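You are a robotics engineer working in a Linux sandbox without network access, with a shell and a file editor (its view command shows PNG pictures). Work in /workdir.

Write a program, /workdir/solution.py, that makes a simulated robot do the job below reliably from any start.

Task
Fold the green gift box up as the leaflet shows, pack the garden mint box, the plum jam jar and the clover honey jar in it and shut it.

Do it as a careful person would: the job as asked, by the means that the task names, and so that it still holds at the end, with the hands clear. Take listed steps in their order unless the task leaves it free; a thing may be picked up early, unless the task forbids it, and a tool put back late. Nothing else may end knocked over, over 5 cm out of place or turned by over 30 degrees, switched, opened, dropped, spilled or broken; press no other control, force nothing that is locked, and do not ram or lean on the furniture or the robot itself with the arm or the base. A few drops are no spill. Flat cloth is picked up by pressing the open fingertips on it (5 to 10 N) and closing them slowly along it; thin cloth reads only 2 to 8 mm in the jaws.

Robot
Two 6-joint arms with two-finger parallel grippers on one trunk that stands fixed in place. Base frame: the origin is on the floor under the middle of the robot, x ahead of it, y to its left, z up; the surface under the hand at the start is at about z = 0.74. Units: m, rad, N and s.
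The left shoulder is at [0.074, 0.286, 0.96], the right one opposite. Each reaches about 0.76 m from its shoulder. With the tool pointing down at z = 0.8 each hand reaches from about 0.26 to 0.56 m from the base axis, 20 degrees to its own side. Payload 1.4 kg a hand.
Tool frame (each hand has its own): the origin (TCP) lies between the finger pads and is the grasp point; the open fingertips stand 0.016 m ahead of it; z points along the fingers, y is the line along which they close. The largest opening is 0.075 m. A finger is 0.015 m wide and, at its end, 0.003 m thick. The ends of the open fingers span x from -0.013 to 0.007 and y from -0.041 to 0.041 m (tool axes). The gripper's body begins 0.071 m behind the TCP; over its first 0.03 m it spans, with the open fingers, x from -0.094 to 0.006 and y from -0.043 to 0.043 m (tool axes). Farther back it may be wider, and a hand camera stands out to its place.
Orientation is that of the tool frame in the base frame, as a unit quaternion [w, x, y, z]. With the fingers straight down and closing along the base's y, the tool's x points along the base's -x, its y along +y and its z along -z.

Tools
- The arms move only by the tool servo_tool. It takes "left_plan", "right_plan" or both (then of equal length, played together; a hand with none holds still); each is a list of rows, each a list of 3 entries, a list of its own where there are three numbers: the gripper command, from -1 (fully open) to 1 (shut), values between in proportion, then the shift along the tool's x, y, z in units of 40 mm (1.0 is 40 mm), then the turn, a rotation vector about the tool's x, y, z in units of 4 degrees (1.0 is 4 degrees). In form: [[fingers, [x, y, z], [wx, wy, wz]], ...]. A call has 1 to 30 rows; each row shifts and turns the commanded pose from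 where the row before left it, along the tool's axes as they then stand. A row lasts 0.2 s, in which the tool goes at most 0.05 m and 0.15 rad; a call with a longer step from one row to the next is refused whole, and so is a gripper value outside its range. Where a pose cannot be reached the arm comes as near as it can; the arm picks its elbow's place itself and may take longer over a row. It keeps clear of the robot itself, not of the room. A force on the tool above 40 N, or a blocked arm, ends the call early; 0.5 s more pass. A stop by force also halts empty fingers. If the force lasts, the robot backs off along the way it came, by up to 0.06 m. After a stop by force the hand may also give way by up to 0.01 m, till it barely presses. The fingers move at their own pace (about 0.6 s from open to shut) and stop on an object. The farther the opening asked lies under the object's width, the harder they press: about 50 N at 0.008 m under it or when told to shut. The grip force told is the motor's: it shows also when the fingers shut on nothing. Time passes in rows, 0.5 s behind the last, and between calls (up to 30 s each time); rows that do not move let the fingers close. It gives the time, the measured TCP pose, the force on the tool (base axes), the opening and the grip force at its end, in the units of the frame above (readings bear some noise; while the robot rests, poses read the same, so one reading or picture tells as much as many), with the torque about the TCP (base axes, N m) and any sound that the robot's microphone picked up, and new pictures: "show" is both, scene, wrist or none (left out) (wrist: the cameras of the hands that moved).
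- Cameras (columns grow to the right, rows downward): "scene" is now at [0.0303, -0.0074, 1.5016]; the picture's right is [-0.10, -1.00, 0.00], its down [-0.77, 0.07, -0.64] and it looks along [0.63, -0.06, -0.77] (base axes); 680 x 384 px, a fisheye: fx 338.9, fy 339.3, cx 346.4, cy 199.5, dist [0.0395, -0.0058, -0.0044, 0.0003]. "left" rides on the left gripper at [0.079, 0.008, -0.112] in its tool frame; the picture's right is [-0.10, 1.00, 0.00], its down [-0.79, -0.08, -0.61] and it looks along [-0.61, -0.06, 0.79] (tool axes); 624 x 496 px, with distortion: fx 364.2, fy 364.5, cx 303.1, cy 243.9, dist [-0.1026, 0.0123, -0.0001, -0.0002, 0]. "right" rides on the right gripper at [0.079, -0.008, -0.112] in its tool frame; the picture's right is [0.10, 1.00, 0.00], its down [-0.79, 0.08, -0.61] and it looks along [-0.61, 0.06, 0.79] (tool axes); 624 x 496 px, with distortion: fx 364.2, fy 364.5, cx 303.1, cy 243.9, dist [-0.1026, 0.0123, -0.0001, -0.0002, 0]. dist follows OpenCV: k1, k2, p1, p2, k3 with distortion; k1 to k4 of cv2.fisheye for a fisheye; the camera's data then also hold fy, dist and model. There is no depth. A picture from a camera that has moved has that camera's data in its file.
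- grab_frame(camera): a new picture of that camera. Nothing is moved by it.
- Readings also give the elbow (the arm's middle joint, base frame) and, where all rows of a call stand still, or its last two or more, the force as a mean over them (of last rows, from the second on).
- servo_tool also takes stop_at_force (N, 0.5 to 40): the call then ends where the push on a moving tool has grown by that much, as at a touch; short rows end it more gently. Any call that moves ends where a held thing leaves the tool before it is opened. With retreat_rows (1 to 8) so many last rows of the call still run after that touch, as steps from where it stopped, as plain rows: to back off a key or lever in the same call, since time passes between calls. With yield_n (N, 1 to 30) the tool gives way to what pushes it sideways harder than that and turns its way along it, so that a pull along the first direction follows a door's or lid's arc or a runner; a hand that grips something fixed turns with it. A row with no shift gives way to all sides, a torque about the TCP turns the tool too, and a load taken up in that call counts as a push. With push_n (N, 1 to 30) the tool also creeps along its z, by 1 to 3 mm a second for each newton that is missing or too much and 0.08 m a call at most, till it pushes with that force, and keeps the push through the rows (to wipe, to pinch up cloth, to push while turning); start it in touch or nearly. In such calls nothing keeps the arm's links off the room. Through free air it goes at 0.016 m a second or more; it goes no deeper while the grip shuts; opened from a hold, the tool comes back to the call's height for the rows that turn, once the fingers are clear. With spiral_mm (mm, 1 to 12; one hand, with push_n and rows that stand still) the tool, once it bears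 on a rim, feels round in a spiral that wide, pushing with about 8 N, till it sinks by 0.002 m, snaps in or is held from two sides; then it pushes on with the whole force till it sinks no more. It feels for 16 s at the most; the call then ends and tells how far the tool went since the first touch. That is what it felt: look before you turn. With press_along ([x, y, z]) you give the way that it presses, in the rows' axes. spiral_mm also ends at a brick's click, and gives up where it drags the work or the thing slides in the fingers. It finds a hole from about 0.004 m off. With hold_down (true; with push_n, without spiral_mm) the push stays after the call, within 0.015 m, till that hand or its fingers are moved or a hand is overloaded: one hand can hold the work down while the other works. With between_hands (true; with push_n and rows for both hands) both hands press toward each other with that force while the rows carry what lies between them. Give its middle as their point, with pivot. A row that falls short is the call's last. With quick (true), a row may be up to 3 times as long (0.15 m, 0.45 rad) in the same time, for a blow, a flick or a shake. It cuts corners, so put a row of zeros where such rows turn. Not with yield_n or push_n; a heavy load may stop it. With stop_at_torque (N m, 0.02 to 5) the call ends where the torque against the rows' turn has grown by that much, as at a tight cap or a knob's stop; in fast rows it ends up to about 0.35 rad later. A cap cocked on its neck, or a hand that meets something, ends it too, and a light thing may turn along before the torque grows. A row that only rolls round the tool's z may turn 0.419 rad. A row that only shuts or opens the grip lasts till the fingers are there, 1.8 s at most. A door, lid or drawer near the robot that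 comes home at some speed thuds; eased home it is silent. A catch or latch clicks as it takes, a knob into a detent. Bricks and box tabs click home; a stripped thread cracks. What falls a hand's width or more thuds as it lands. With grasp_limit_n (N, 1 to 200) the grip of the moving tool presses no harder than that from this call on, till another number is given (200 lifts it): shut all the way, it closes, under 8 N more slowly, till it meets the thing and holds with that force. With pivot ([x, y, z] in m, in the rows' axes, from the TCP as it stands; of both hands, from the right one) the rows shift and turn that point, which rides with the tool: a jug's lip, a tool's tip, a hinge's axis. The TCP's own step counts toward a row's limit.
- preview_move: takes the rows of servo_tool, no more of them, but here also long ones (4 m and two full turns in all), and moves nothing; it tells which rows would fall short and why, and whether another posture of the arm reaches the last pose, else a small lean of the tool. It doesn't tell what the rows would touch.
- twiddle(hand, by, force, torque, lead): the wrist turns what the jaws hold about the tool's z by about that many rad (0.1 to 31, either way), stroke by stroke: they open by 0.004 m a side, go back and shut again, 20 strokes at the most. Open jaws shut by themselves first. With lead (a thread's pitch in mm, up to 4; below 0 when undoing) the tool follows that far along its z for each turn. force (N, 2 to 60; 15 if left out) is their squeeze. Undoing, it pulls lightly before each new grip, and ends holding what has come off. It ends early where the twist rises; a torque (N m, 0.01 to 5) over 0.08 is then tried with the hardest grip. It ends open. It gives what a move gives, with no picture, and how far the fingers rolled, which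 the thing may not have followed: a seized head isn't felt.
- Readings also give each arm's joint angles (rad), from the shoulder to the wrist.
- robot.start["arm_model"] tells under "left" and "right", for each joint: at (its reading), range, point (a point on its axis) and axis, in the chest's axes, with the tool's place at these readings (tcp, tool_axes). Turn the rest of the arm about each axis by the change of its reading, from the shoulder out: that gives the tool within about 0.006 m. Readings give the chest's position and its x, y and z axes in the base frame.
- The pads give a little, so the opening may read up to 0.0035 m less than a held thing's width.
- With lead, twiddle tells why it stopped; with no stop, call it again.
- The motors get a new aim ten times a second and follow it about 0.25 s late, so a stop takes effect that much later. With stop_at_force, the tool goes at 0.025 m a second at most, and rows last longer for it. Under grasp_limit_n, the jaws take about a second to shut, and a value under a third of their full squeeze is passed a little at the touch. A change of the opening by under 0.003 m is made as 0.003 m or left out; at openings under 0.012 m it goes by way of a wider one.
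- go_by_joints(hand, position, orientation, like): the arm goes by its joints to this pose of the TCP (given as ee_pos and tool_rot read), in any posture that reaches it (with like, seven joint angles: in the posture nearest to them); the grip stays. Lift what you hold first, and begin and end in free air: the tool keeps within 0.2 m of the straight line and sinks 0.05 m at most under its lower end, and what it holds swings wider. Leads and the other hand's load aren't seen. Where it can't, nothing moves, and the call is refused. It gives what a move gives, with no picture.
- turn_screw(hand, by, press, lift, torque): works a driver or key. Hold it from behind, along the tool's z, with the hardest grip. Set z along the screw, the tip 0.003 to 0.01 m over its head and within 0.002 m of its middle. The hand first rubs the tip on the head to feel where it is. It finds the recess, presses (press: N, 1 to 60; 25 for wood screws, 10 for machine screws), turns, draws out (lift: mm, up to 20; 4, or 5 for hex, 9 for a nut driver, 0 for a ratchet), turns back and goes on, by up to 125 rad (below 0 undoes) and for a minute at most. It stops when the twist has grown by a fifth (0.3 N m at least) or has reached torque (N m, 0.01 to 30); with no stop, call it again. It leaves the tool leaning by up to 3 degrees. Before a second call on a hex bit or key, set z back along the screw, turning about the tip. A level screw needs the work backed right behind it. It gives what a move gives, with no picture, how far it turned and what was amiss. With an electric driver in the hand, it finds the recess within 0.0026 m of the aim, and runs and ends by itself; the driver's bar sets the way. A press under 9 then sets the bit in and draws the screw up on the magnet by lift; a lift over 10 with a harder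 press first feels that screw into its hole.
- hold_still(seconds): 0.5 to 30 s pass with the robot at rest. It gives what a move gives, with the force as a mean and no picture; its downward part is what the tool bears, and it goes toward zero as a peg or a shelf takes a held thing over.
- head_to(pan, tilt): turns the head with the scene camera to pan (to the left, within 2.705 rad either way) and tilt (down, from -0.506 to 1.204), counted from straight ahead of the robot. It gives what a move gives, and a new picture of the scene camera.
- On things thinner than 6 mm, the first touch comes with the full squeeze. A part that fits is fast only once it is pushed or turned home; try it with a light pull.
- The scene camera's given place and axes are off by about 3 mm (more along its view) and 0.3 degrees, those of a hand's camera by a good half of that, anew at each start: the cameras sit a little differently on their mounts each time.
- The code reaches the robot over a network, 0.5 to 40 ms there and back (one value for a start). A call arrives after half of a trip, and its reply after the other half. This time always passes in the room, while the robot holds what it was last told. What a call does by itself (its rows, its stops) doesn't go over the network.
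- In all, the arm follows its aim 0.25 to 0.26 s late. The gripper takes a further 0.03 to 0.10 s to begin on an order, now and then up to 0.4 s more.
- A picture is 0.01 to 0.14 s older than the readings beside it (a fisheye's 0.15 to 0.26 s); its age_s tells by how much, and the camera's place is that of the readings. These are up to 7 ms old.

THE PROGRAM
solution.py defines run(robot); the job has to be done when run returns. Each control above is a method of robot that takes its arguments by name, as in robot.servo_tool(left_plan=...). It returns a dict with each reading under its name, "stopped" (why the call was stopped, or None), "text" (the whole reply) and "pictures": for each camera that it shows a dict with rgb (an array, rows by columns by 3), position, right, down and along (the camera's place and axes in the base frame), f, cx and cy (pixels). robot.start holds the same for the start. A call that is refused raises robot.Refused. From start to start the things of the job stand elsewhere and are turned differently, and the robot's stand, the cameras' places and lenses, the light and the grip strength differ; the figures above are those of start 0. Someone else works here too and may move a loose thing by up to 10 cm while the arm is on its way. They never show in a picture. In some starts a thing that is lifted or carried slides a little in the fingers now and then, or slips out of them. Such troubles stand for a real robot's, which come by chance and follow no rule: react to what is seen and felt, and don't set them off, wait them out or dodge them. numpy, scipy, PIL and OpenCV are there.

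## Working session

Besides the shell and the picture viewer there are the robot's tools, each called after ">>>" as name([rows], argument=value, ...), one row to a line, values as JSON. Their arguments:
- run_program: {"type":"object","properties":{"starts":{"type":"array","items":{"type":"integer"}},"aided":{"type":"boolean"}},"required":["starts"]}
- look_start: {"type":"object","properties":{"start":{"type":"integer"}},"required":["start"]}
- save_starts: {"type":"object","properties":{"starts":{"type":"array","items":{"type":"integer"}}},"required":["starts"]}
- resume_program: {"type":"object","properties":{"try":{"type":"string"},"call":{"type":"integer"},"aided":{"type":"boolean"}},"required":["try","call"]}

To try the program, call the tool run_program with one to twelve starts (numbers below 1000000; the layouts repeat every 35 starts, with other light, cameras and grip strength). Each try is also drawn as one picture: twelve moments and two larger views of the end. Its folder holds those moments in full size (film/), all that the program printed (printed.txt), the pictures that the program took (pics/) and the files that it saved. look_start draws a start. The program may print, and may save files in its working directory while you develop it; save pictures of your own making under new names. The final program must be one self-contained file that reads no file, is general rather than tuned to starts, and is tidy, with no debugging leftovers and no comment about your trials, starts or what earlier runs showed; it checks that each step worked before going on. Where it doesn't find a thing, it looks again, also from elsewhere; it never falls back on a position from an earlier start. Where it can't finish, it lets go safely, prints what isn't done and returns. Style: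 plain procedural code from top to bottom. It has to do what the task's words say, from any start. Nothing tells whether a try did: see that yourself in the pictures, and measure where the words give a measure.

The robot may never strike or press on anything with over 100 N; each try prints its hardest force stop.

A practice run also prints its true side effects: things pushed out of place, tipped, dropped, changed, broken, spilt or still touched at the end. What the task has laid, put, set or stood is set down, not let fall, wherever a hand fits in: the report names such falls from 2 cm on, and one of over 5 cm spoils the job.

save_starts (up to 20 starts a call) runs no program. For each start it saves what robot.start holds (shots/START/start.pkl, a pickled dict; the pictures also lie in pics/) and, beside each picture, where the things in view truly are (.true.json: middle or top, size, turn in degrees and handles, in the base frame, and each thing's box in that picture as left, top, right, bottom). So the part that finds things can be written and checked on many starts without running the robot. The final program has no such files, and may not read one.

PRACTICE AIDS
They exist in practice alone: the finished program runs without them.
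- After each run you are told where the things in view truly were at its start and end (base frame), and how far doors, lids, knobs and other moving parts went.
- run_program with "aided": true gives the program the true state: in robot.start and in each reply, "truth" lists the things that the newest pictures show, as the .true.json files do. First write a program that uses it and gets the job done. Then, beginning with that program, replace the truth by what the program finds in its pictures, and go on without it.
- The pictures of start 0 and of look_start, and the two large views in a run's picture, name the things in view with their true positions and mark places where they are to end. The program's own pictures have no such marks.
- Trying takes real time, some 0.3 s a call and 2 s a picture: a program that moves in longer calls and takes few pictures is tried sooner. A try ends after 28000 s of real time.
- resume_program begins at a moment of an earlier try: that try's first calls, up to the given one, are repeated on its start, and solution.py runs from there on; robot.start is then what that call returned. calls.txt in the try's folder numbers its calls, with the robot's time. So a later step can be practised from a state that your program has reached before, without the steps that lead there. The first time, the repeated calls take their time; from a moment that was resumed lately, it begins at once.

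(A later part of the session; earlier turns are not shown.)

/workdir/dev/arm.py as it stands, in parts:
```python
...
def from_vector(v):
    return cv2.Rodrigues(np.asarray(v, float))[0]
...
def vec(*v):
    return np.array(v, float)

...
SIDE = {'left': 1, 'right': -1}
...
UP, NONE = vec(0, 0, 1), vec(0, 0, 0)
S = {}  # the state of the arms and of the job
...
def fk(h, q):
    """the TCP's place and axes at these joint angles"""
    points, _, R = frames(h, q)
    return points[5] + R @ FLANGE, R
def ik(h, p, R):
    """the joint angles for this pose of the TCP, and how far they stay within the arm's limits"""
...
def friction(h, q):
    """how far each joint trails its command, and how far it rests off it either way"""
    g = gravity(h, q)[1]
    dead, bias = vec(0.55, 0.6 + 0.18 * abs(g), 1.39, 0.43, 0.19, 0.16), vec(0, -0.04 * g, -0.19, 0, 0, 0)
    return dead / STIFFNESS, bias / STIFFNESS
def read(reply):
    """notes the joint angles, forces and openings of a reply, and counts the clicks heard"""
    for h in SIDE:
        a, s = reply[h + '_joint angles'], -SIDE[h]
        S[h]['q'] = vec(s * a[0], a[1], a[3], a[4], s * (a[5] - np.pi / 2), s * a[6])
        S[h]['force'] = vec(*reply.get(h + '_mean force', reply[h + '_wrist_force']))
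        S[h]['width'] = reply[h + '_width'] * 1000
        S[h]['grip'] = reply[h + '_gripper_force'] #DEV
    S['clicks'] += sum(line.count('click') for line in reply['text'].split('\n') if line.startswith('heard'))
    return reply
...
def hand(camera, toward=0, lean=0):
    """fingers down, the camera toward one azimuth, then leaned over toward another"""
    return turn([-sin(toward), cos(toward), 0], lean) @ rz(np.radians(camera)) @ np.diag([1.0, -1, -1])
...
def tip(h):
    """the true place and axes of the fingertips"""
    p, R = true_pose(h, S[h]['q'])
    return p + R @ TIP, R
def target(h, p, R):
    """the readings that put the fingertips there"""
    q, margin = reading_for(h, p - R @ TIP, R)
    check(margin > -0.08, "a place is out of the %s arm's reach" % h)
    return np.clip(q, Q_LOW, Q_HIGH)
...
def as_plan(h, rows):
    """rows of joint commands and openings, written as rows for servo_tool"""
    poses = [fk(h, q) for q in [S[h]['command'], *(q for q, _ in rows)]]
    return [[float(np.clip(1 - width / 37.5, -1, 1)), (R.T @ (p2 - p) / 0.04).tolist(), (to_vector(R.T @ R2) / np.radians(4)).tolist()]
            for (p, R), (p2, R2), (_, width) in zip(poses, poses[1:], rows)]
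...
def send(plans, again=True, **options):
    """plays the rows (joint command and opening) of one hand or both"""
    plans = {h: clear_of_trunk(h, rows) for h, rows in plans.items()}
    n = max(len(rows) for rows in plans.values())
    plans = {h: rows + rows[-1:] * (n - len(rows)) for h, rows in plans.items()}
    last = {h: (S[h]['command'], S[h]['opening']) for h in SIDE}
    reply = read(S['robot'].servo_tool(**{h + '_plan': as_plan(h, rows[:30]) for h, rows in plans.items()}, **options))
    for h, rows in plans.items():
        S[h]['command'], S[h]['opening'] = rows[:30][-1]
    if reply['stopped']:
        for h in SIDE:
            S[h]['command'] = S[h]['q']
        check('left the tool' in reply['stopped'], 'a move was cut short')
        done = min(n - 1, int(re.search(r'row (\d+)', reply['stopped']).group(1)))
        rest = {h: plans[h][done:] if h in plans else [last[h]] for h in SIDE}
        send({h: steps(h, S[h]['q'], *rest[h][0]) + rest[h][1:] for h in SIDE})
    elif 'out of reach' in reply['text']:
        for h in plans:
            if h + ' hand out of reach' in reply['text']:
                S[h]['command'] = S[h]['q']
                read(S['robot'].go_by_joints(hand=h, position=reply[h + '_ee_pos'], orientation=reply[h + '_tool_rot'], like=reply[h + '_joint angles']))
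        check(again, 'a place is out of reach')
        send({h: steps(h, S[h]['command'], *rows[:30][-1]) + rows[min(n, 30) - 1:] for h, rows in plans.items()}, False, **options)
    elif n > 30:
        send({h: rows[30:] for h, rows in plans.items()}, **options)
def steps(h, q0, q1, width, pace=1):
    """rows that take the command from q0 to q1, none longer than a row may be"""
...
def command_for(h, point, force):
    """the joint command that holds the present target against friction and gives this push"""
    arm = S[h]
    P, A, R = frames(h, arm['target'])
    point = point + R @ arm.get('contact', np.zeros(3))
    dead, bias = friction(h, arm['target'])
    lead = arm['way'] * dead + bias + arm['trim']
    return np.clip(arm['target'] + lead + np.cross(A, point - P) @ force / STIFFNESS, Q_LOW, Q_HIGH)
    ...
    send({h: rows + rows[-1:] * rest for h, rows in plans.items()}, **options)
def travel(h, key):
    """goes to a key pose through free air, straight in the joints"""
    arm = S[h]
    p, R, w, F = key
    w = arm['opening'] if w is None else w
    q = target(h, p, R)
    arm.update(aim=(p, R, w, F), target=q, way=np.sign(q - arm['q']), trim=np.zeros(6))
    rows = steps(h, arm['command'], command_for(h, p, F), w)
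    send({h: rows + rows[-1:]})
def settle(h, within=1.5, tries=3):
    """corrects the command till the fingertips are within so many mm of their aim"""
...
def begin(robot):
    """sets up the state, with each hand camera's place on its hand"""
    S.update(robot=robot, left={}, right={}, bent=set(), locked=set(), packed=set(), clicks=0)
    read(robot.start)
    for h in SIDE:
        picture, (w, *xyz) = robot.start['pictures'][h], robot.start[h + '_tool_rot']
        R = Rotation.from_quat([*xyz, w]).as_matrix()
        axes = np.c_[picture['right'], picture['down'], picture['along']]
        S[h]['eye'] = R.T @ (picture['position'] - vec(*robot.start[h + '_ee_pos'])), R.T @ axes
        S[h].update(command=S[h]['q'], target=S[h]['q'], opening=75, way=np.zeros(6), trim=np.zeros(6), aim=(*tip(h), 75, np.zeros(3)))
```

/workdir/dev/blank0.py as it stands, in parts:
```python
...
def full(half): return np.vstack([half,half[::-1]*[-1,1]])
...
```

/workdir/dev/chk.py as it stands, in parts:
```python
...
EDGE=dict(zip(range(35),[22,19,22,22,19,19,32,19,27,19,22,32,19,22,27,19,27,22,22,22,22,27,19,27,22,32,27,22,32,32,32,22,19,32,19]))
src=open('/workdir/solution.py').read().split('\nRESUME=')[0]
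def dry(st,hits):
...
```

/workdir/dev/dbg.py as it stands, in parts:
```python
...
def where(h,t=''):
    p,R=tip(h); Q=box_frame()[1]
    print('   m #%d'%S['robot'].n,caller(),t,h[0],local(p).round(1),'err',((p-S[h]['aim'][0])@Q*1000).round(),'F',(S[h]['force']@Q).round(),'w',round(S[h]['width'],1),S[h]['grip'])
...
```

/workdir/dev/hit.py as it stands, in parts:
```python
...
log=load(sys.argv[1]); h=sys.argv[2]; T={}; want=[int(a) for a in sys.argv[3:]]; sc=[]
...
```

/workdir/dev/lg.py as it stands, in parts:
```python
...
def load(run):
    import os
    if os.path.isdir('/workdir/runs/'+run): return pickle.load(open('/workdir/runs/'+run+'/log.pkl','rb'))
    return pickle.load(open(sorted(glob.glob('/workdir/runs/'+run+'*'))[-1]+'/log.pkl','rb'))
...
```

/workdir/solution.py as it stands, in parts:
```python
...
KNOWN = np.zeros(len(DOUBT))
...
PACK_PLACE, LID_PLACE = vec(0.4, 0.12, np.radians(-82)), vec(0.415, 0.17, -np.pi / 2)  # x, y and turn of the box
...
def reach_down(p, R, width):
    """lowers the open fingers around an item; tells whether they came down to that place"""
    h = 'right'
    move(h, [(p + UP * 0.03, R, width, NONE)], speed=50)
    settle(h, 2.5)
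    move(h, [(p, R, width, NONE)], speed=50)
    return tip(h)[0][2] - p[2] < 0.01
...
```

```bash
cd /workdir/dev && cat > t56.py <<'E'
import sys,pickle
exec(open('arm.py').read())
np.set_printoptions(suppress=True,precision=1,linewidth=200)
def Q(d,h):
    a,s=d[h+'_joint angles'],-SIDE[h]; return vec(s*a[0],a[1],a[3],a[4],s*(a[5]-np.pi/2),s*a[6])
for r in sys.argv[1:]:
    L=pickle.load(open(r+'/log.pkl','rb')); print(r)
    cmd={h:fk(h,Q(L[0][3],h)) for h in SIDE}; acc={h:[] for h in SIDE}
    def flush():
        print('    ',*['%s n=%d %s'%(h[0],len(acc[h]),np.degrees(np.mean(acc[h],0))) for h in SIDE if len(acc[h])>3])
        for h in SIDE: acc[h]=[]
    for n,name,kw,d in L[1:]:
        if name=='go_by_joints': flush(); print('  ',n,'go_by_joints',kw['hand']); cmd[kw['hand']]=fk(kw['hand'],Q({kw['hand']+'_joint angles':kw['like']},kw['hand']))
        if name!='servo_tool': continue
        for h in SIDE:
            for _,t,w in kw.get(h+'_plan',[]):
                p,R=cmd[h]; cmd[h]=p+R@vec(*t)*0.04,R@from_vector(np.radians(4)*vec(*w))
        if d.get('stopped'):
            flush(); print('  ',n,d['text'][d['text'].index('stopped in'):][:330].replace('\n',' / ').replace('(the readings are from after the stop)','').replace('the commanded pose is now the measured one','CM').replace('the force on the tool passed its limit','F'))
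            for h in SIDE: cmd[h]=fk(h,Q(d,h))
            continue
        for h in SIDE:
            if h+'_plan' in kw and d[h+'_ee_pos'][2]>0.8 and np.linalg.norm(d[h+'_wrist_force'])<6: acc[h].append(Q(d,h)-ik(h,*cmd[h])[0])
    flush()
E
python3 t56.py ../runs/{117_start239,100_start58,092_start68,088_start17,091_start46,096_start51,100_start59}
```

```text
../runs/117_start239
     l n=41 [-0.   0.2  0.8 -0.6  0.1  0.1] r n=35 [0.3 0.5 0.2 0.2 0.  0.2]
   283 stopped in row 22 (left hand): F at 40 N ; CM
     l n=51 [-1.  -0.1  0.1  0.9 -2.7 -1.9] r n=44 [ 0.3  0.6 -0.   0.7 -0.4  0.5]
   598 go_by_joints right
     l n=23 [-1.5 -0.7 -0.1  1.6 -2.9 -1.1] r n=14 [ 0.  -0.6  1.1 -0.7 -0.2 -0.3]
   759 stopped in row 4 (right hand): the held thing left the tool; CM
     r n=40 [-0.  -0.   0.6 -0.  -0.3  0. ]
../runs/100_start58
     l n=37 [-0.   0.2  0.5 -0.  -0.2 -0. ] r n=50 [-0.   0.4  0.3 -0.4  0.2  0.2]
   275 stopped in row 2 (left hand): F at 40 N ; CM
     l n=9 [-0.4  1.4  0.4 -0.9 -0.8 -0.3]
   334 stopped in row 2 (left hand): the held thing left the tool; CM
     l n=87 [ 0.1  0.4  0.1  0.2 -0.6  0.2] r n=166 [ 0.2  0.2  0.9 -0.6 -0.2 -0.1]
../runs/092_start68
     l n=35 [-0.   0.3  0.4 -0.1 -0.1 -0.1] r n=26 [ 0.1  0.2  0.3  0.1  0.1 -0.1]
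   234 stopped in row 22 (left hand): F at 40 N ; CM
     l n=104 [-0.4  0.3  0.1  0.5 -2.  -0.9] r n=154 [ 0.2 -0.1  0.7 -0.7 -0.1  0. ]
../runs/088_start17
     l n=52 [-0.1  0.2  0.4 -0.  -0.  -0.1] r n=45 [ 0.1  0.9  0.2  1.4 -0.7  0.3]
   376 stopped in row 5 (left hand): F at 40 N ; CM
     l n=80 [-0.5  1.   0.5  0.2 -1.2 -0.5] r n=173 [ 0.   0.1  0.6  0.1  0.5 -0.3]
../runs/091_start46
     l n=50 [ 0.   0.3  0.3 -0.2  0.  -0.1] r n=37 [-0.   0.2  0.1 -0.1  0.2  0. ]
   352 stopped in row 7 (left hand): the held thing left the tool; CM
     l n=18 [-0.3  0.9  0.5 -0.6 -0.6 -0.2] r n=32 [ 0.3  0.2  0.2  0.4 -0.5  0.3]
   537 stopped in row 7 (left hand): F at 40 N ; CM
     l n=4 [ 0.7  0.9  0.2 -0.4 -0.5  0.2] r n=4 [ 0.3  2.  -0.6  0.1  0.6  0.4]
   569 stopped in row 6 (left hand): F at 40 N ; CM
     l n=4 [ 0.4  1.  -0.   0.  -0.7  0.2] r n=4 [ 0.3  1.3  0.2 -0.3  0.2  0.4]
   601 stopped in row 7 (left hand): F at 40 N ; CM
    
../runs/096_start51
     l n=40 [-0.   0.5  0.5 -0.2  0.1 -0.2] r n=30 [ 0.2  0.4  0.4 -0.2  0.1 -0.2]
   270 stopped in row 2 (left hand): the held thing left the tool; CM
     l n=8 [-0.4  0.9  0.6 -0.5 -0.6 -0.6] r n=4 [-0.3  0.4 -0.3  0.5  0.1  0.5]
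   354 go_by_joints right
     l n=75 [-0.2  0.3  1.1 -1.2  0.2 -0.6] r n=199 [ 0.1  0.7  0.7 -0.6 -0.4  0.2]
../runs/100_start59
     l n=53 [-0.2  0.7  0.1 -0.1 -0.  -0.1] r n=35 [ 0.2  0.4  0.1 -0.1  0.  -0. ]
   344 stopped in row 2 (right hand): the held thing left the tool; CM
    
   367 stopped in row 2 (right hand): the held thing left the tool; CM
     l n=67 [ 0.1  0.3 -0.1  0.3  0.1  0. ] r n=160 [ 0.4  0.6  0.4 -0.2  1.  -0.3]
```

```bash
cd /workdir/runs && python3 - <<'E'
import pickle
for r in ('101_start61','096_start53','117_start239','096_start51'):
    L=[l for l in pickle.load(open(r+'/log.pkl','rb')) if 'left_ee_pos' in l[3]]
    for i,(n,name,kw,d) in enumerate(L):
        if name=='go_by_joints':
            o='left' if kw['hand']=='right' else 'right'; h=kw['hand']
            print(r,n,h,[l for l in d['text'].split('\n') if ':' not in l[:28] or 'command' in l])
            for l in L[i-1:i+2]: print('   ',l[1][:5],l[3]['time_s'],'other',l[3][o+'_ee_pos'],l[3][o+'_wrist_force'],'own',l[3][h+'_ee_pos'],l[3][h+'_wrist_force'])
E
python3 ../dev/../dev/t56.py 2>/dev/null; cd ../dev; python3 t56.py ../runs/{101_start61,096_start53,117_start220}; grep -n "persist(\|stand_by(\|park(" lid.py | cut -c1-140
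```

```text
101_start61 91 left []
    servo 98.5 other [0.3582, -0.0287, 0.7628] [0.0, 6.2, 3.5] own [0.3475, 0.3031, 0.7545] [2.2, 3.6, 7.0]
    go_by 99.2 other [0.358, -0.0294, 0.7627] [0.9, 5.3, 3.8] own [0.3492, 0.3048, 0.7552] [-3.0, 1.1, 4.7]
    servo 100.5 other [0.358, -0.0296, 0.7627] [0.3, 5.7, 4.6] own [0.3471, 0.3029, 0.7543] [1.7, 4.0, 7.0]
101_start61 111 left []
    servo 103.6 other [0.3605, -0.0382, 0.7629] [-1.0, 4.3, 3.1] own [0.3439, 0.2986, 0.7546] [1.9, 4.8, 7.3]
    go_by 104.3 other [0.3606, -0.0384, 0.7629] [-2.5, 4.5, 2.9] own [0.3465, 0.3004, 0.7556] [-2.0, 0.2, 4.9]
    servo 105.6 other [0.3605, -0.0387, 0.7628] [-1.5, 3.7, 3.2] own [0.3433, 0.2982, 0.7548] [2.0, 2.8, 6.1]
096_start53 570 right []
    servo 650.6 other [0.3556, 0.3372, 0.8852] [2.3, 1.1, 0.1] own [0.2475, 0.0602, 0.7666] [-1.6, -4.3, 23.8]
    go_by 651.9 other [0.3555, 0.3372, 0.8852] [1.5, 0.8, 0.0] own [0.2495, 0.0622, 0.771] [-0.8, -1.4, 1.5]
    servo 653.0 other [0.3555, 0.3372, 0.8852] [1.8, 0.9, 0.0] own [0.2475, 0.0601, 0.7664] [-3.0, -2.1, 21.8]
117_start239 598 right []
    servo 763.8 other [0.4138, 0.261, 0.8619] [1.2, 2.7, 3.3] own [0.4506, 0.0765, 0.7775] [-0.6, 0.6, -0.4]
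    go_by 764.5 other [0.4138, 0.261, 0.8619] [1.7, 3.1, 3.4] own [0.4503, 0.0768, 0.7775] [0.3, 1.0, 1.4]
    servo 765.4 other [0.4138, 0.2609, 0.8619] [2.6, 2.0, 2.6] own [0.4534, 0.0817, 0.7884] [1.3, 3.5, -1.5]
096_start51 354 right []
    servo 429.9 other [0.402, 0.3636, 0.8852] [-1.8, -1.0, -1.3] own [0.2459, 0.0951, 0.7721] [-3.6, -3.2, 21.3]
    go_by 430.7 other [0.4021, 0.3636, 0.8852] [-1.6, -0.6, -0.4] own [0.2498, 0.0971, 0.7774] [-2.4, -3.4, 7.5]
    servo 432.0 other [0.4021, 0.3638, 0.8852] [-2.2, -1.6, 0.6] own [0.2453, 0.0942, 0.7713] [-4.0, -2.7, 23.7]
../runs/101_start61
     l n=10 [-0.  -0.5  0.3  0.3 -0.  -0.3] r n=14 [ 0.1  0.3  0.6  0.2  0.3 -0. ]
   91 go_by_joints left
    
   111 go_by_joints left
     l n=112 [ 0.2 -0.8  1.  -0.8 -0.3 -0.1] r n=206 [ 0.3  0.5  0.7 -0.7 -0.4  0.4]
../runs/096_start53
     l n=63 [ 0.   0.4  0.6 -0.3  0.2 -0.1] r n=64 [ 0.   0.6  0.4 -0.4  0.1  0.3]
   570 go_by_joints right
     l n=81 [ 0.2  0.1  0.7 -0.2  0.4  0.3] r n=202 [-0.1 -1.   1.  -0.3  0.4  0.1]
../runs/117_start220
     l n=106 [ 0.1  0.   0.5 -0.1  0.1 -0. ] r n=123 [ 0.2  0.1  0.3  0.6 -0.2  0.2]
23:    stand_by(h)
25:    stand_by(other(h))
28:        persist(fold_wing, h, creases=[[h + ' wing']])
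71:    stand_by('left')
145:    park('left')
148:    persist(fold_tuck, creases=[['lid', 'tuck']])
149:    persist(shut_lid, creases=[['lid', 'tuck']])
152:        park(h)
154:        persist(put_tray_back, hands=['right'])
```

```bash
cd /workdir/dev && cat > t57.py <<'E'
import sys,pickle
exec(open('arm.py').read())
np.set_printoptions(suppress=True,precision=1,linewidth=200)
def Q(d,h):
    a,s=d[h+'_joint angles'],-SIDE[h]; return vec(s*a[0],a[1],a[3],a[4],s*(a[5]-np.pi/2),s*a[6])
for r in sys.argv[1:]:
    L=[l for l in pickle.load(open(r+'/log.pkl','rb')) if 'left_ee_pos' in l[3]]
    out=[]
    for fix in (0,1):
      cmd={h:fk(h,Q(L[0][3],h)) for h in SIDE}; acc={(h,s):[] for h in SIDE for s in (0,1)}; st=0; cnt={h:np.full(6,np.inf) for h in SIDE}; mv={k:[] for k in acc}
      for (_,_,_,d0),(n,name,kw,d) in zip(L,L[1:]):
        if name=='go_by_joints': h=kw['hand']; cmd[h]=fk(h,Q({h+'_joint angles':kw['like']},h)); cnt[h]=np.zeros(6); st=1
        if name!='servo_tool': continue
        for h in SIDE:
            for _,t,w in kw.get(h+'_plan',[]):
                p,R=cmd[h]; cmd[h]=p+R@vec(*t)*0.04,R@from_vector(np.radians(4)*vec(*w))
        if d.get('stopped'):
            st=1
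            for h in SIDE: cmd[h]=fk(h,Q(d,h)); cnt[h]=np.zeros(6)
            continue
        for h in SIDE:
            if h+'_plan' not in kw: continue
            c=ik(h,*cmd[h])[0]; q=Q(d,h); dead,bias=friction(h,q); moved=np.abs(q-Q(d0,h))>0.08
            if d[h+'_ee_pos'][2]>0.8 and np.linalg.norm(d[h+'_wrist_force'])<6:
                e=np.where(moved,q-(c-np.sign(q-Q(d0,h))*dead-bias),np.nan); acc[h,st].append(e)
                if fix and d['at'].split(':')[0] in('stand_by','park','look_closely'):
                    cnt[h]=cnt[h]+moved; cmd[h]=fk(h,c+np.nan_to_num(e)/np.maximum(cnt[h],1))
      rms=lambda v:np.degrees(np.sqrt(np.nanmean(np.square(v),0))) if len(v)>5 else ''
      if not fix: print(r[8:],'before',*[rms(acc[h,0]) for h in SIDE])
      if st: print('       after',('plain','fixed')[fix],*[rms(acc[h,1]) for h in SIDE])
E
python3 t57.py ../runs/{117_start220,117_start239,100_start58,092_start68,088_start17,096_start51,096_start53,100_start59,100_start66} 2>&1 | grep -v -i "warn\|rms="
```

```text
117_start220 before [0.4 0.9 0.8 0.7 0.4 0.5] [0.4 0.5 0.9 0.8 0.7 0.5]
117_start239 before [0.4 0.9 0.8 0.5 0.3 0.5] [0.5 0.4 0.8 0.6 0.2 0.3]
       after plain [1.4 1.3 1.3 2.  2.5 1.7] [0.5 0.8 1.1 1.  0.8 0.6]
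       after fixed [0.4 0.5 0.8 0.9 0.7 0.6] [0.5 0.9 1.3 1.  0.9 0.7]
100_start58 before [0.3 0.2 0.4 0.4 0.3 0.3] [0.4 0.3 0.3 0.4 0.1 0.3]
       after plain [0.3 0.8 0.6 0.7 0.6 0.5] [0.4 0.8 1.  1.2 0.8 0.6]
       after fixed [0.3 0.9 0.7 0.7 0.4 0.5] [0.4 0.8 0.9 1.1 0.8 0.6]
092_start68 before [0.4 1.  0.7 0.5 0.2 0.4] [0.4 0.3 0.5 0.4 0.2 0.3]
       after plain [0.7 0.9 0.7 1.4 1.7 1.2] [0.4 0.7 1.  1.2 0.7 0.6]
       after fixed [0.4 0.7 0.7 0.7 0.5 0.5] [0.5 0.7 0.9 1.1 0.7 0.6]
088_start17 before [0.4 1.1 0.9 0.6 0.2 0.4] [0.4 0.5 1.  1.1 0.8 0.3]
       after plain [0.6 0.9 0.8 0.8 1.1 0.7] [0.4 0.9 1.3 1.1 0.8 0.6]
       after fixed [0.3 0.9 0.7 0.8 0.6 0.4] [0.5 0.8 0.8 1.  0.6 0.5]
096_start51 before [0.4 0.7 0.5 0.4 0.3 0.4] [0.3 0.4 0.7 0.5 0.2 0.4]
       after plain [0.2 0.7 1.  1.  0.3 0.5] [0.3 0.7 0.9 1.3 0.8 0.7]
       after fixed [0.2 0.7 0.7 0.7 0.4 0.4] [0.4 0.7 0.8 1.1 0.8 0.7]
096_start53 before [0.4 0.9 1.  0.7 0.2 0.5] [0.4 0.3 0.9 1.2 0.3 0.2]
       after plain [0.3 0.6 0.8 0.8 0.4 0.5] [0.5 1.2 1.1 1.1 0.9 0.5]
       after fixed [0.3 0.6 0.8 0.8 0.4 0.5] [0.4 0.7 0.9 1.2 0.8 0.5]
100_start59 before [0.3 1.  0.5 0.6 0.4 0.5] [0.3 0.2 0.4 0.4 0.2 0.2]
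       after plain [0.2 0.6 0.7 0.7 0.5 0.5] [0.5 1.  1.1 1.1 1.2 0.7]
       after fixed [0.2 0.6 0.7 0.7 0.6 0.5] [0.4 0.8 1.  1.1 0.8 0.5]
100_start66 before [0.4 0.7 0.6 0.4 0.2 0.5] [0.5 0.4 0.6 0.6 0.4 0.3]
       after plain [0.3 1.1 0.8 0.7 0.5 0.7] [0.4 0.6 0.8 1.1 0.9 0.6]
       after fixed [0.3 1.  0.9 0.7 0.5 0.5] [0.4 0.7 0.9 1.2 0.9 0.6]
```

```bash
cd /workdir/dev && python3 - <<'E'
def sub(f,a,b):
    s=open(f).read(); assert s.count(a)==1,(f,a,s.count(a)); open(f,'w').write(s.replace(a,b))
sub('arm.py',"""        for h in SIDE:
            S[h]['command'] = S[h]['q']
""","""        for h in SIDE:
            S[h].update(command=S[h]['q'], rests=0)
""")
sub('arm.py',"""                S[h]['command'] = S[h]['q']
                read(""","""                S[h].update(command=S[h]['q'], rests=0)
                read(""")
sub('arm.py',"S[h].update(command=S[h]['q'], target=S[h]['q'], opening=75,","S[h].update(command=S[h]['q'], rests=np.inf, target=S[h]['q'], opening=75,")
sub('arm.py','''def travel(h, key):''','''def recover_command(h, moved):
    """after a stop the command is known only roughly; the mean over where these joints rest after free moves tells it"""
    arm = S[h]
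    dead, bias = friction(h, arm['q'])
    error = np.clip(arm['q'] + arm['way'] * dead + bias - arm['command'], -0.07, 0.07)
    if np.linalg.norm(arm['force']) < 6:
        arm['rests'] = arm['rests'] + moved
        arm['command'] = arm['command'] + moved * error / np.maximum(arm['rests'], 1)
def travel(h, key):''')
sub('arm.py',"""    q = target(h, p, R)
    arm.update(aim=(p, R, w, F), target=q, way=np.sign(q - arm['q']), trim=np.zeros(6))
    rows = steps(h, arm['command'], command_for(h, p, F), w)
    send({h: rows + rows[-1:]})
""","""    before, q = arm['q'], target(h, p, R)
    arm.update(aim=(p, R, w, F), target=q, way=np.sign(q - before), trim=np.zeros(6))
    rows = steps(h, arm['command'], command_for(h, p, F), w)
    send({h: rows + rows[-1:]})
    recover_command(h, np.abs(q - before) > 0.1)
""")
E
./fin; cd ..; python3 -m pyflakes solution.py 2>&1 | head; diff dev/old/final_d.py solution.py; cat > dev/t58.py <<'E'
# a toy arm with friction: checks that a wrong command record is corrected, and a right one left alone
exec(open('/workdir/solution.py').read())
np.set_printoptions(suppress=True,precision=2)
class Toy:
    def __init__(s):
        s.q={h:vec(-SIDE[h]*0.28,0.24,1.68,1.2,0,0) for h in SIDE}; s.c={h:fk(h,s.q[h]) for h in SIDE}
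    def reply(s):
        d={'text':'','stopped':None}
        for h in SIDE:
            q,k=s.q[h],-SIDE[h]; d.update({h+'_joint angles':[k*q[0],q[1],0,q[2],q[3],k*q[4]+np.pi/2,k*q[5]],h+'_wrist_force':[0,0,1],h+'_width':0.07})
        return d
    def preview_move(s,**k): return {'text':''}
    def servo_tool(s,**k):
        for h in SIDE:
            for _,t,w in k.get(h+'_plan',[]):
                p,R=s.c[h]; s.c[h]=p+R@vec(*t)*0.04,R@from_vector(np.radians(4)*vec(*w)); c=ik(h,*s.c[h])[0]; d,b=friction(h,c); s.q[h]=np.clip(s.q[h],c-b-d,c-b+d)
        return s.reply()
for wrong in (0,1):
    r=Toy(); S.update(robot=r,left={},right={},clicks=0); read(r.reply()); KNOWN[:3]=PACK_PLACE
    for h in SIDE: S[h].update(command=S[h]['q']+wrong*vec(.02,0.03,0,-.03,.05,.03),rests=0 if wrong else np.inf,target=S[h]['q'],opening=75,way=np.zeros(6),trim=np.zeros(6),aim=(*tip(h),75,NONE))
    for f in (stand_by,park)*2:
        f('right'); print(wrong,np.degrees(S['right']['q']-S['right']['target']),S['right']['rests'])
    p,R=vec(0.5,-0.28,0.766),hand(180,180,32); travel('right',(p+UP*0.075,R,70,NONE)); print(reach_down(p,R,70),(tip('right')[0]-p)*1000)
E
python3 dev/t58.py
```

```text
2228 lines
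python3.13: No module named pyflakes
262c262
<             S[h]['command'] = S[h]['q']
---
>             S[h].update(command=S[h]['q'], rests=0)
270c270
<                 S[h]['command'] = S[h]['q']
---
>                 S[h].update(command=S[h]['q'], rests=0)
353a354,364
> def recover_command(h, moved):
>     """After a stop the command is known only roughly; the mean over where these joints rest after free moves tells
>     it."""
>     arm = S[h]
>     dead, bias = friction(h, arm['q'])
>     error = np.clip(arm['q'] + arm['way'] * dead + bias - arm['command'], -0.07, 0.07)
>     if np.linalg.norm(arm['force']) < 6:
>         arm['rests'] = arm['rests'] + moved
>         arm['command'] = arm['command'] + moved * error / np.maximum(arm['rests'], 1)
> 
> 
359,360c370,371
<     q = target(h, p, R)
<     arm.update(aim=(p, R, w, F), target=q, way=np.sign(q - arm['q']), trim=np.zeros(6))
---
>     before, q = arm['q'], target(h, p, R)
>     arm.update(aim=(p, R, w, F), target=q, way=np.sign(q - before), trim=np.zeros(6))
362a374
>     recover_command(h, np.abs(q - before) > 0.1)
411c423
<         S[h].update(command=S[h]['q'], target=S[h]['q'], opening=75, way=np.zeros(6), trim=np.zeros(6),
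---
>         S[h].update(command=S[h]['q'], rests=np.inf, target=S[h]['q'], opening=75, way=np.zeros(6), trim=np.zeros(6),
1104c1116
<     for tries_left in (2, 1, 0):
---
>     for tries_left in (3, 2, 1, 0):
1776c1788,1790
<         thick = 3 + 0.35 * max(0, (26 if mint else 38) - (p[2] - foot[2]) * 1000) / cos(lean)
---
>         depth = max(0, (26 if mint else 38) - (p[2] - foot[2]) * 1000)
>         thick, near, far = vec(3, 15, 21) + depth * vec(0.35 / cos(lean),
>                                                         *np.tan(np.radians([max(lean, 0), 47 - lean])))
1779c1793
<             ahead, beside = max(abs(u + 5) - 35, 0), max(width / 2 - abs(v), abs(v) - width / 2 - thick, 0)
---
>             ahead, beside = max(u - near, -u - far, 0), max(width / 2 - abs(v), abs(v) - width / 2 - thick, 0)
1883a1898,1906
> def reach_down(p, R, width):
>     """Lowers the open fingers around an item; tells whether they came down to that place."""
>     h = 'right'
>     move(h, [(p + UP * 0.03, R, width, NONE)], speed=50)
>     settle(h, 2.5)
>     move(h, [(p, R, width, NONE)], speed=50)
>     return tip(h)[0][2] - p[2] < 0.01
> 
> 
1919,1920c1942,1944
<     move(h, [(p, R, width, NONE)], speed=50)
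<     check(tip(h)[0][2] - p[2] < 0.01, 'something is in the way at the %s' % name)
---
>     off_middle = np.clip((seen[0] - foot) @ R[:, 1], -0.01, 0.01) if seen else 0
>     places = [p + R[:, 1] * (off_middle + shift) for shift in (0, -0.006, 0.006)]
>     check(any(reach_down(place, R, width) for place in places), 'something is in the way at the %s' % name)
1922c1946
<     move(h, [(p, R, 0, NONE)], rest=5, grasp_limit_n=squeeze)
---
>     move(h, [(S[h]['aim'][0], R, 0, NONE)], rest=5, grasp_limit_n=squeeze)
0 [-0.   -0.02  0.   -0.    0.    0.  ] [inf inf inf inf inf inf]
0 [-0.   -0.03 -0.    0.   -0.   -0.  ] [inf inf inf inf inf inf]
0 [-0.   -0.02  0.   -0.    0.   -0.  ] [inf inf inf inf inf inf]
0 [-0.   -0.03 -0.    0.   -0.   -0.  ] [inf inf inf inf inf inf]
True [0.   0.   0.01]
1 [-0.25 -2.63  1.1   1.07 -2.9  -0.3 ] [1 1 1 1 1 1]
1 [ 0.01 -0.02 -0.    0.    0.02  0.01] [2 2 2 1 2 2]
1 [-0.   -0.   -0.    0.   -0.01 -0.  ] [3 3 3 1 3 3]
1 [ 0.01 -0.02 -0.    0.    0.01  0.  ] [4 4 4 1 4 4]
True [-0.06  0.02 -0.13]
```

```bash
cd /workdir/dev && sed -i 's/after a stop the command is known only roughly; the mean over where these joints rest after free moves tells it/after a stop the command is known only roughly; where these joints rest after free moves tells it better/' arm.py && ./fin && mkdir -p old/v17 && cp arm.py vis.py see.py table.py fold.py items.py lid.py main.py old/v17/ && cp ../solution.py old/final_e.py && python3 t58.py | tail -1; grep -n "three\|thrice" ../solution.py
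```

```text
2227 lines
True [-0.06  0.02 -0.13]
1:"""Folds the green gift box, packs the three gifts in it and shuts it.
```

>>> run_program(starts=[229,230,231,233,234,237,238,240,242,243,244,274])

```text
start 229: the program ran to its end; ended at 1249 s after 1048 calls; force stops 0; side effects: none; picture: runs/118_start229/film.png
truly, at the start (base frame, m): green gift box middle [0.43, 0.09, 0.741], turned -69.0 degrees; garden mint box middle [0.386, -0.27, 0.758], turned -21.0 degrees; green gift box inside top [0.434, 0.092, 0.743], turned -69.0 degrees; plum jam jar middle [0.325, -0.425, 0.764], turned -21.0 degrees; clover honey jar middle [0.356, -0.347, 0.764], turned -21.0 degrees; green gift box front wall middle [0.346, 0.058, 0.741], turned to 0.0 degrees (shut 90.0, open 0.0); preserves tray middle [0.356, -0.345, 0.745], turned -21.0 degrees; green gift box left front ear middle [0.303, 0.171, 0.741], turned to -0.0 degrees (shut 90.0, open 0.0); green gift box right front ear middle [0.39, -0.055, 0.741], turned to -0.0 degrees (shut 90.0, open 0.0); green gift box left outer wall middle [0.383, 0.212, 0.741], turned to -0.0 degrees (shut 90.0, open 0.0); green gift box left wall top middle [0.371, 0.244, 0.741], turned to 0.0 degrees (shut 90.0, open 0.0); green gift box right outer wall middle [0.477, -0.031, 0.741], turned to -0.0 degrees (shut 90.0, open 0.0); green gift box right inner wall middle [0.502, -0.096, 0.741], turned to 0.0 degrees (shut 90.0, open 0.0); green gift box right wall top middle [0.489, -0.064, 0.741], turned to 0.0 degrees (shut 90.0, open 0.0); green gift box left inner wall middle [0.358, 0.276, 0.741], turned to 0.0 degrees (shut 90.0, open 0.0); green gift box back wall middle [0.515, 0.123, 0.741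], turned to -0.0 degrees (shut 90.0, open 0.0)
truly, at the end (base frame, m): green gift box middle [0.413, 0.166, 0.741], turned -88.0 degrees; garden mint box middle [0.418, 0.123, 0.756], turned 1.0 degrees; clover honey jar middle [0.395, 0.205, 0.762], turned 19.0 degrees; preserves tray middle [0.356, -0.345, 0.745], turned -21.0 degrees; green gift box left wall top middle [0.41, 0.261, 0.805], turned to 87.4 degrees (shut 90.0, open 0.0); green gift box left outer wall middle [0.41, 0.264, 0.773], turned to 89.6 degrees (shut 90.0, open 0.0); green gift box left lid wing middle [0.411, 0.253, 0.779], turned to 89.1 degrees (shut 90.0, open 0.0); green gift box left inner wall middle [0.41, 0.257, 0.774], turned to 91.9 degrees (shut 90.0, open 0.0); green gift box lid middle [0.414, 0.166, 0.802], turned to 91.1 degrees (shut 90.0, open 0.0); green gift box front wall middle [0.354, 0.164, 0.773], turned to 89.2 degrees (shut 90.0, open 0.0); green gift box tuck flap middle [0.357, 0.164, 0.772], turned to 88.5 degrees (shut 90.0, open 0.0); green gift box right wall top middle [0.416, 0.071, 0.805], turned to 86.5 degrees (shut 90.0, open 0.0); green gift box right inner wall middle [0.416, 0.074, 0.774], turned to 92.8 degrees (shut 90.0, open 0.0)
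truly, parts that move: green gift box front wall turns from 90 (shut) to 0 (open) degrees: 0 at the start, 0 to 158.7 on the way, 89.2 at the end; green gift box left front ear turns from 90 (shut) to 0 (open) degrees: -0 at the start, -70.6 to 154.7 on the way, 89.5 at the end; green gift box right front ear turns from 90 (shut) to 0 (open) degrees: -0 at the start, -70.6 to 157.7 on the way, 89.5 at the end; green gift box left outer wall turns from 90 (shut) to 0 (open) degrees: -0 at the start, -0.1 to 90.5 on the way, 89.6 at the end; green gift box left wall top turns from 90 (shut) to 0 (open) degrees: 0 at the start, -1 to 89.9 on the way, 87.4 at the end; green gift box right outer wall turns from 90 (shut) to 0 (open) degrees: -0 at the start, -0.1 to 90.4 on the way, 89.6 at the end; green gift box right inner wall turns from 90 (shut) to 0 (open) degrees: 0 at the start, 0 to 139.8 on the way, 92.8 at the end; green gift box right wall top turns from 90 (shut) to 0 (open) degrees: 0 at the start, -0.7 to 90.2 on the way, 86.5 at the end
The box is folded, packed and shut.

start 230: the program ran to its end; ended at 1305 s after 1077 calls; force stops 0; side effects: none; picture: runs/118_start230/film.png
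truly, at the start (base frame, m): green gift box middle [0.406, 0.081, 0.741], turned -40.0 degrees; garden mint box middle [0.464, -0.195, 0.758], turned -68.0 degrees; green gift box inside top [0.409, 0.084, 0.743], turned -40.0 degrees; plum jam jar middle [0.31, -0.257, 0.764], turned -68.0 degrees; clover honey jar middle [0.387, -0.226, 0.764], turned -68.0 degrees; preserves tray middle [0.389, -0.225, 0.745], turned -68.0 degrees; green gift box left front ear middle [0.256, 0.091, 0.741], turned to -0.0 degrees (shut 90.0, open 0.0); green gift box front wall middle [0.348, 0.012, 0.741], turned to 0.0 degrees (shut 90.0, open 0.0); green gift box left outer wall middle [0.307, 0.165, 0.741], turned to -0.0 degrees (shut 90.0, open 0.0); green gift box left wall top middle [0.28, 0.187, 0.741], turned to -0.0 degrees (shut 90.0, open 0.0); green gift box left inner wall middle [0.254, 0.209, 0.741], turned to 0.0 degrees (shut 90.0, open 0.0); green gift box left back ear middle [0.371, 0.227, 0.741], turned to 0.0 degrees (shut 90.0, open 0.0); green gift box back wall middle [0.465, 0.15, 0.741], turned to -0.0 degrees (shut 90.0, open 0.0); green gift box right front ear middle [0.442, -0.065, 0.741], turned to -0.0 degrees (shut 90.0, open 0.0); green gift box right outer wall middle [0.506, -0.003, 0.741], turned to -0.0 degrees (shut 90.0, open 0.0); green gift box right back ear middle [0.557, 0.071, 0.741], turned to 0.0 degrees (shut 90.0, open 0.0)
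truly, at the end (base frame, m): green gift box middle [0.411, 0.166, 0.741], turned -88.0 degrees; garden mint box middle [0.413, 0.125, 0.756], turned 2.0 degrees; clover honey jar middle [0.393, 0.201, 0.762], turned -68.0 degrees; green gift box left wall top middle [0.408, 0.261, 0.805], turned to 81.0 degrees (shut 90.0, open 0.0); green gift box left outer wall middle [0.408, 0.265, 0.773], turned to 89.6 degrees (shut 90.0, open 0.0); green gift box left inner wall middle [0.408, 0.258, 0.775], turned to 98.3 degrees (shut 90.0, open 0.0); green gift box left lid wing middle [0.409, 0.254, 0.779], turned to 89.1 degrees (shut 90.0, open 0.0); preserves tray middle [0.388, -0.227, 0.745], turned -68.0 degrees; green gift box lid middle [0.412, 0.166, 0.802], turned to 91.1 degrees (shut 90.0, open 0.0); green gift box front wall middle [0.352, 0.164, 0.773], turned to 89.2 degrees (shut 90.0, open 0.0); green gift box tuck flap middle [0.355, 0.164, 0.772], turned to 88.5 degrees (shut 90.0, open 0.0); green gift box right wall top middle [0.415, 0.071, 0.805], turned to 86.4 degrees (shut 90.0, open 0.0)
truly, parts that move: green gift box left front ear turns from 90 (shut) to 0 (open) degrees: -0 at the start, -35.3 to 154.7 on the way, 89.5 at the end; green gift box front wall turns from 90 (shut) to 0 (open) degrees: 0 at the start, 0 to 148.7 on the way, 89.2 at the end; green gift box left outer wall turns from 90 (shut) to 0 (open) degrees: -0 at the start, -0 to 90.5 on the way, 89.6 at the end; green gift box left wall top turns from 90 (shut) to 0 (open) degrees: -0 at the start, -1.2 to 89.4 on the way, 81 at the end; green gift box left inner wall turns from 90 (shut) to 0 (open) degrees: 0 at the start, 0 to 139.9 on the way, 98.3 at the end; green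 gift box left back ear turns from 90 (shut) to 0 (open) degrees: 0 at the start, 0 to 149.2 on the way, 89.5 at the end; green gift box back wall turns from 90 (shut) to 0 (open) degrees: -0 at the start, -0.2 to 91.2 on the way, 91.2 at the end; green gift box right front ear turns from 90 (shut) to 0 (open) degrees: -0 at the start, -35.3 to 156.9 on the way, 89.5 at the end
The box is folded, packed and shut.

start 231: the program ran to its end; ended at 1289 s after 1046 calls; force stops 1, the hardest at 40 N; side effects: none; picture: runs/118_start231/film.png
truly, at the start (base frame, m): green gift box middle [0.422, 0.102, 0.741], turned -49.0 degrees; garden mint box middle [0.563, -0.229, 0.758], turned -56.0 degrees; green gift box inside top [0.425, 0.105, 0.743], turned -49.0 degrees; plum jam jar middle [0.425, -0.321, 0.764], turned -56.0 degrees; clover honey jar middle [0.494, -0.275, 0.764], turned -56.0 degrees; green gift box left front ear middle [0.275, 0.134, 0.741], turned to -0.0 degrees (shut 90.0, open 0.0); green gift box front wall middle [0.354, 0.042, 0.741], turned to 0.0 degrees (shut 90.0, open 0.0); preserves tray middle [0.496, -0.274, 0.745], turned -56.0 degrees; green gift box left outer wall middle [0.336, 0.2, 0.741], turned to -0.0 degrees (shut 90.0, open 0.0); green gift box right front ear middle [0.435, -0.048, 0.741], turned to -0.0 degrees (shut 90.0, open 0.0); green gift box left wall top middle [0.312, 0.226, 0.741], turned to 0.0 degrees (shut 90.0, open 0.0); green gift box left inner wall middle [0.29, 0.251, 0.741], turned to 0.0 degrees (shut 90.0, open 0.0); green gift box left back ear middle [0.408, 0.252, 0.741], turned to 0.0 degrees (shut 90.0, open 0.0); green gift box back wall middle [0.49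, 0.162, 0.741], turned to -0.0 degrees (shut 90.0, open 0.0); green gift box right outer wall middle [0.508, 0.005, 0.741], turned to -0.0 degrees (shut 90.0, open 0.0); green gift box right wall top middle [0.531, -0.021, 0.741], turned to 0.0 degrees (shut 90.0, open 0.0)
truly, at the end (base frame, m): green gift box middle [0.413, 0.177, 0.741], turned -88.0 degrees; garden mint box middle [0.414, 0.135, 0.756], turned 3.0 degrees; clover honey jar middle [0.399, 0.217, 0.762], turned -57.0 degrees; green gift box left wall top middle [0.411, 0.272, 0.805], turned to 82.7 degrees (shut 90.0, open 0.0); green gift box left outer wall middle [0.411, 0.276, 0.773], turned to 89.6 degrees (shut 90.0, open 0.0); green gift box left inner wall middle [0.411, 0.269, 0.774], turned to 96.6 degrees (shut 90.0, open 0.0); green gift box left lid wing middle [0.412, 0.263, 0.779], turned to 93.2 degrees (shut 90.0, open 0.0); preserves tray middle [0.496, -0.274, 0.745], turned -56.0 degrees; green gift box lid middle [0.414, 0.177, 0.802], turned to 91.1 degrees (shut 90.0, open 0.0); green gift box front wall middle [0.354, 0.175, 0.773], turned to 89.2 degrees (shut 90.0, open 0.0); green gift box tuck flap middle [0.357, 0.176, 0.772], turned to 88.5 degrees (shut 90.0, open 0.0); green gift box back wall middle [0.472, 0.179, 0.773], turned to 91.2 degrees (shut 90.0, open 0.0); green gift box right wall top middle [0.416, 0.082, 0.805], turned to 87.5 degrees (shut 90.0, open 0.0); green gift box right outer wall middle [0.416, 0.079, 0.773], turned to 89.6 degrees (shut 90.0, open 0.0)
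truly, parts that move: green gift box left front ear turns from 90 (shut) to 0 (open) degrees: -0 at the start, -69.4 to 155.2 on the way, 89.5 at the end; green gift box front wall turns from 90 (shut) to 0 (open) degrees: 0 at the start, 0 to 158.4 on the way, 89.2 at the end; green gift box left outer wall turns from 90 (shut) to 0 (open) degrees: -0 at the start, -0 to 90.5 on the way, 89.6 at the end; green gift box right front ear turns from 90 (shut) to 0 (open) degrees: -0 at the start, -69.4 to 157.2 on the way, 89.5 at the end; green gift box left wall top turns from 90 (shut) to 0 (open) degrees: 0 at the start, -1.6 to 90 on the way, 82.7 at the end; green gift box left inner wall turns from 90 (shut) to 0 (open) degrees: 0 at the start, 0 to 139.6 on the way, 96.6 at the end; green gift box left back ear turns from 90 (shut) to 0 (open) degrees: 0 at the start, 0 to 149 on the way, 89.5 at the end; green gift box back wall turns from 90 (shut) to 0 (open) degrees: -0 at the start, -0.2 to 91.2 on the way, 91.2 at the end
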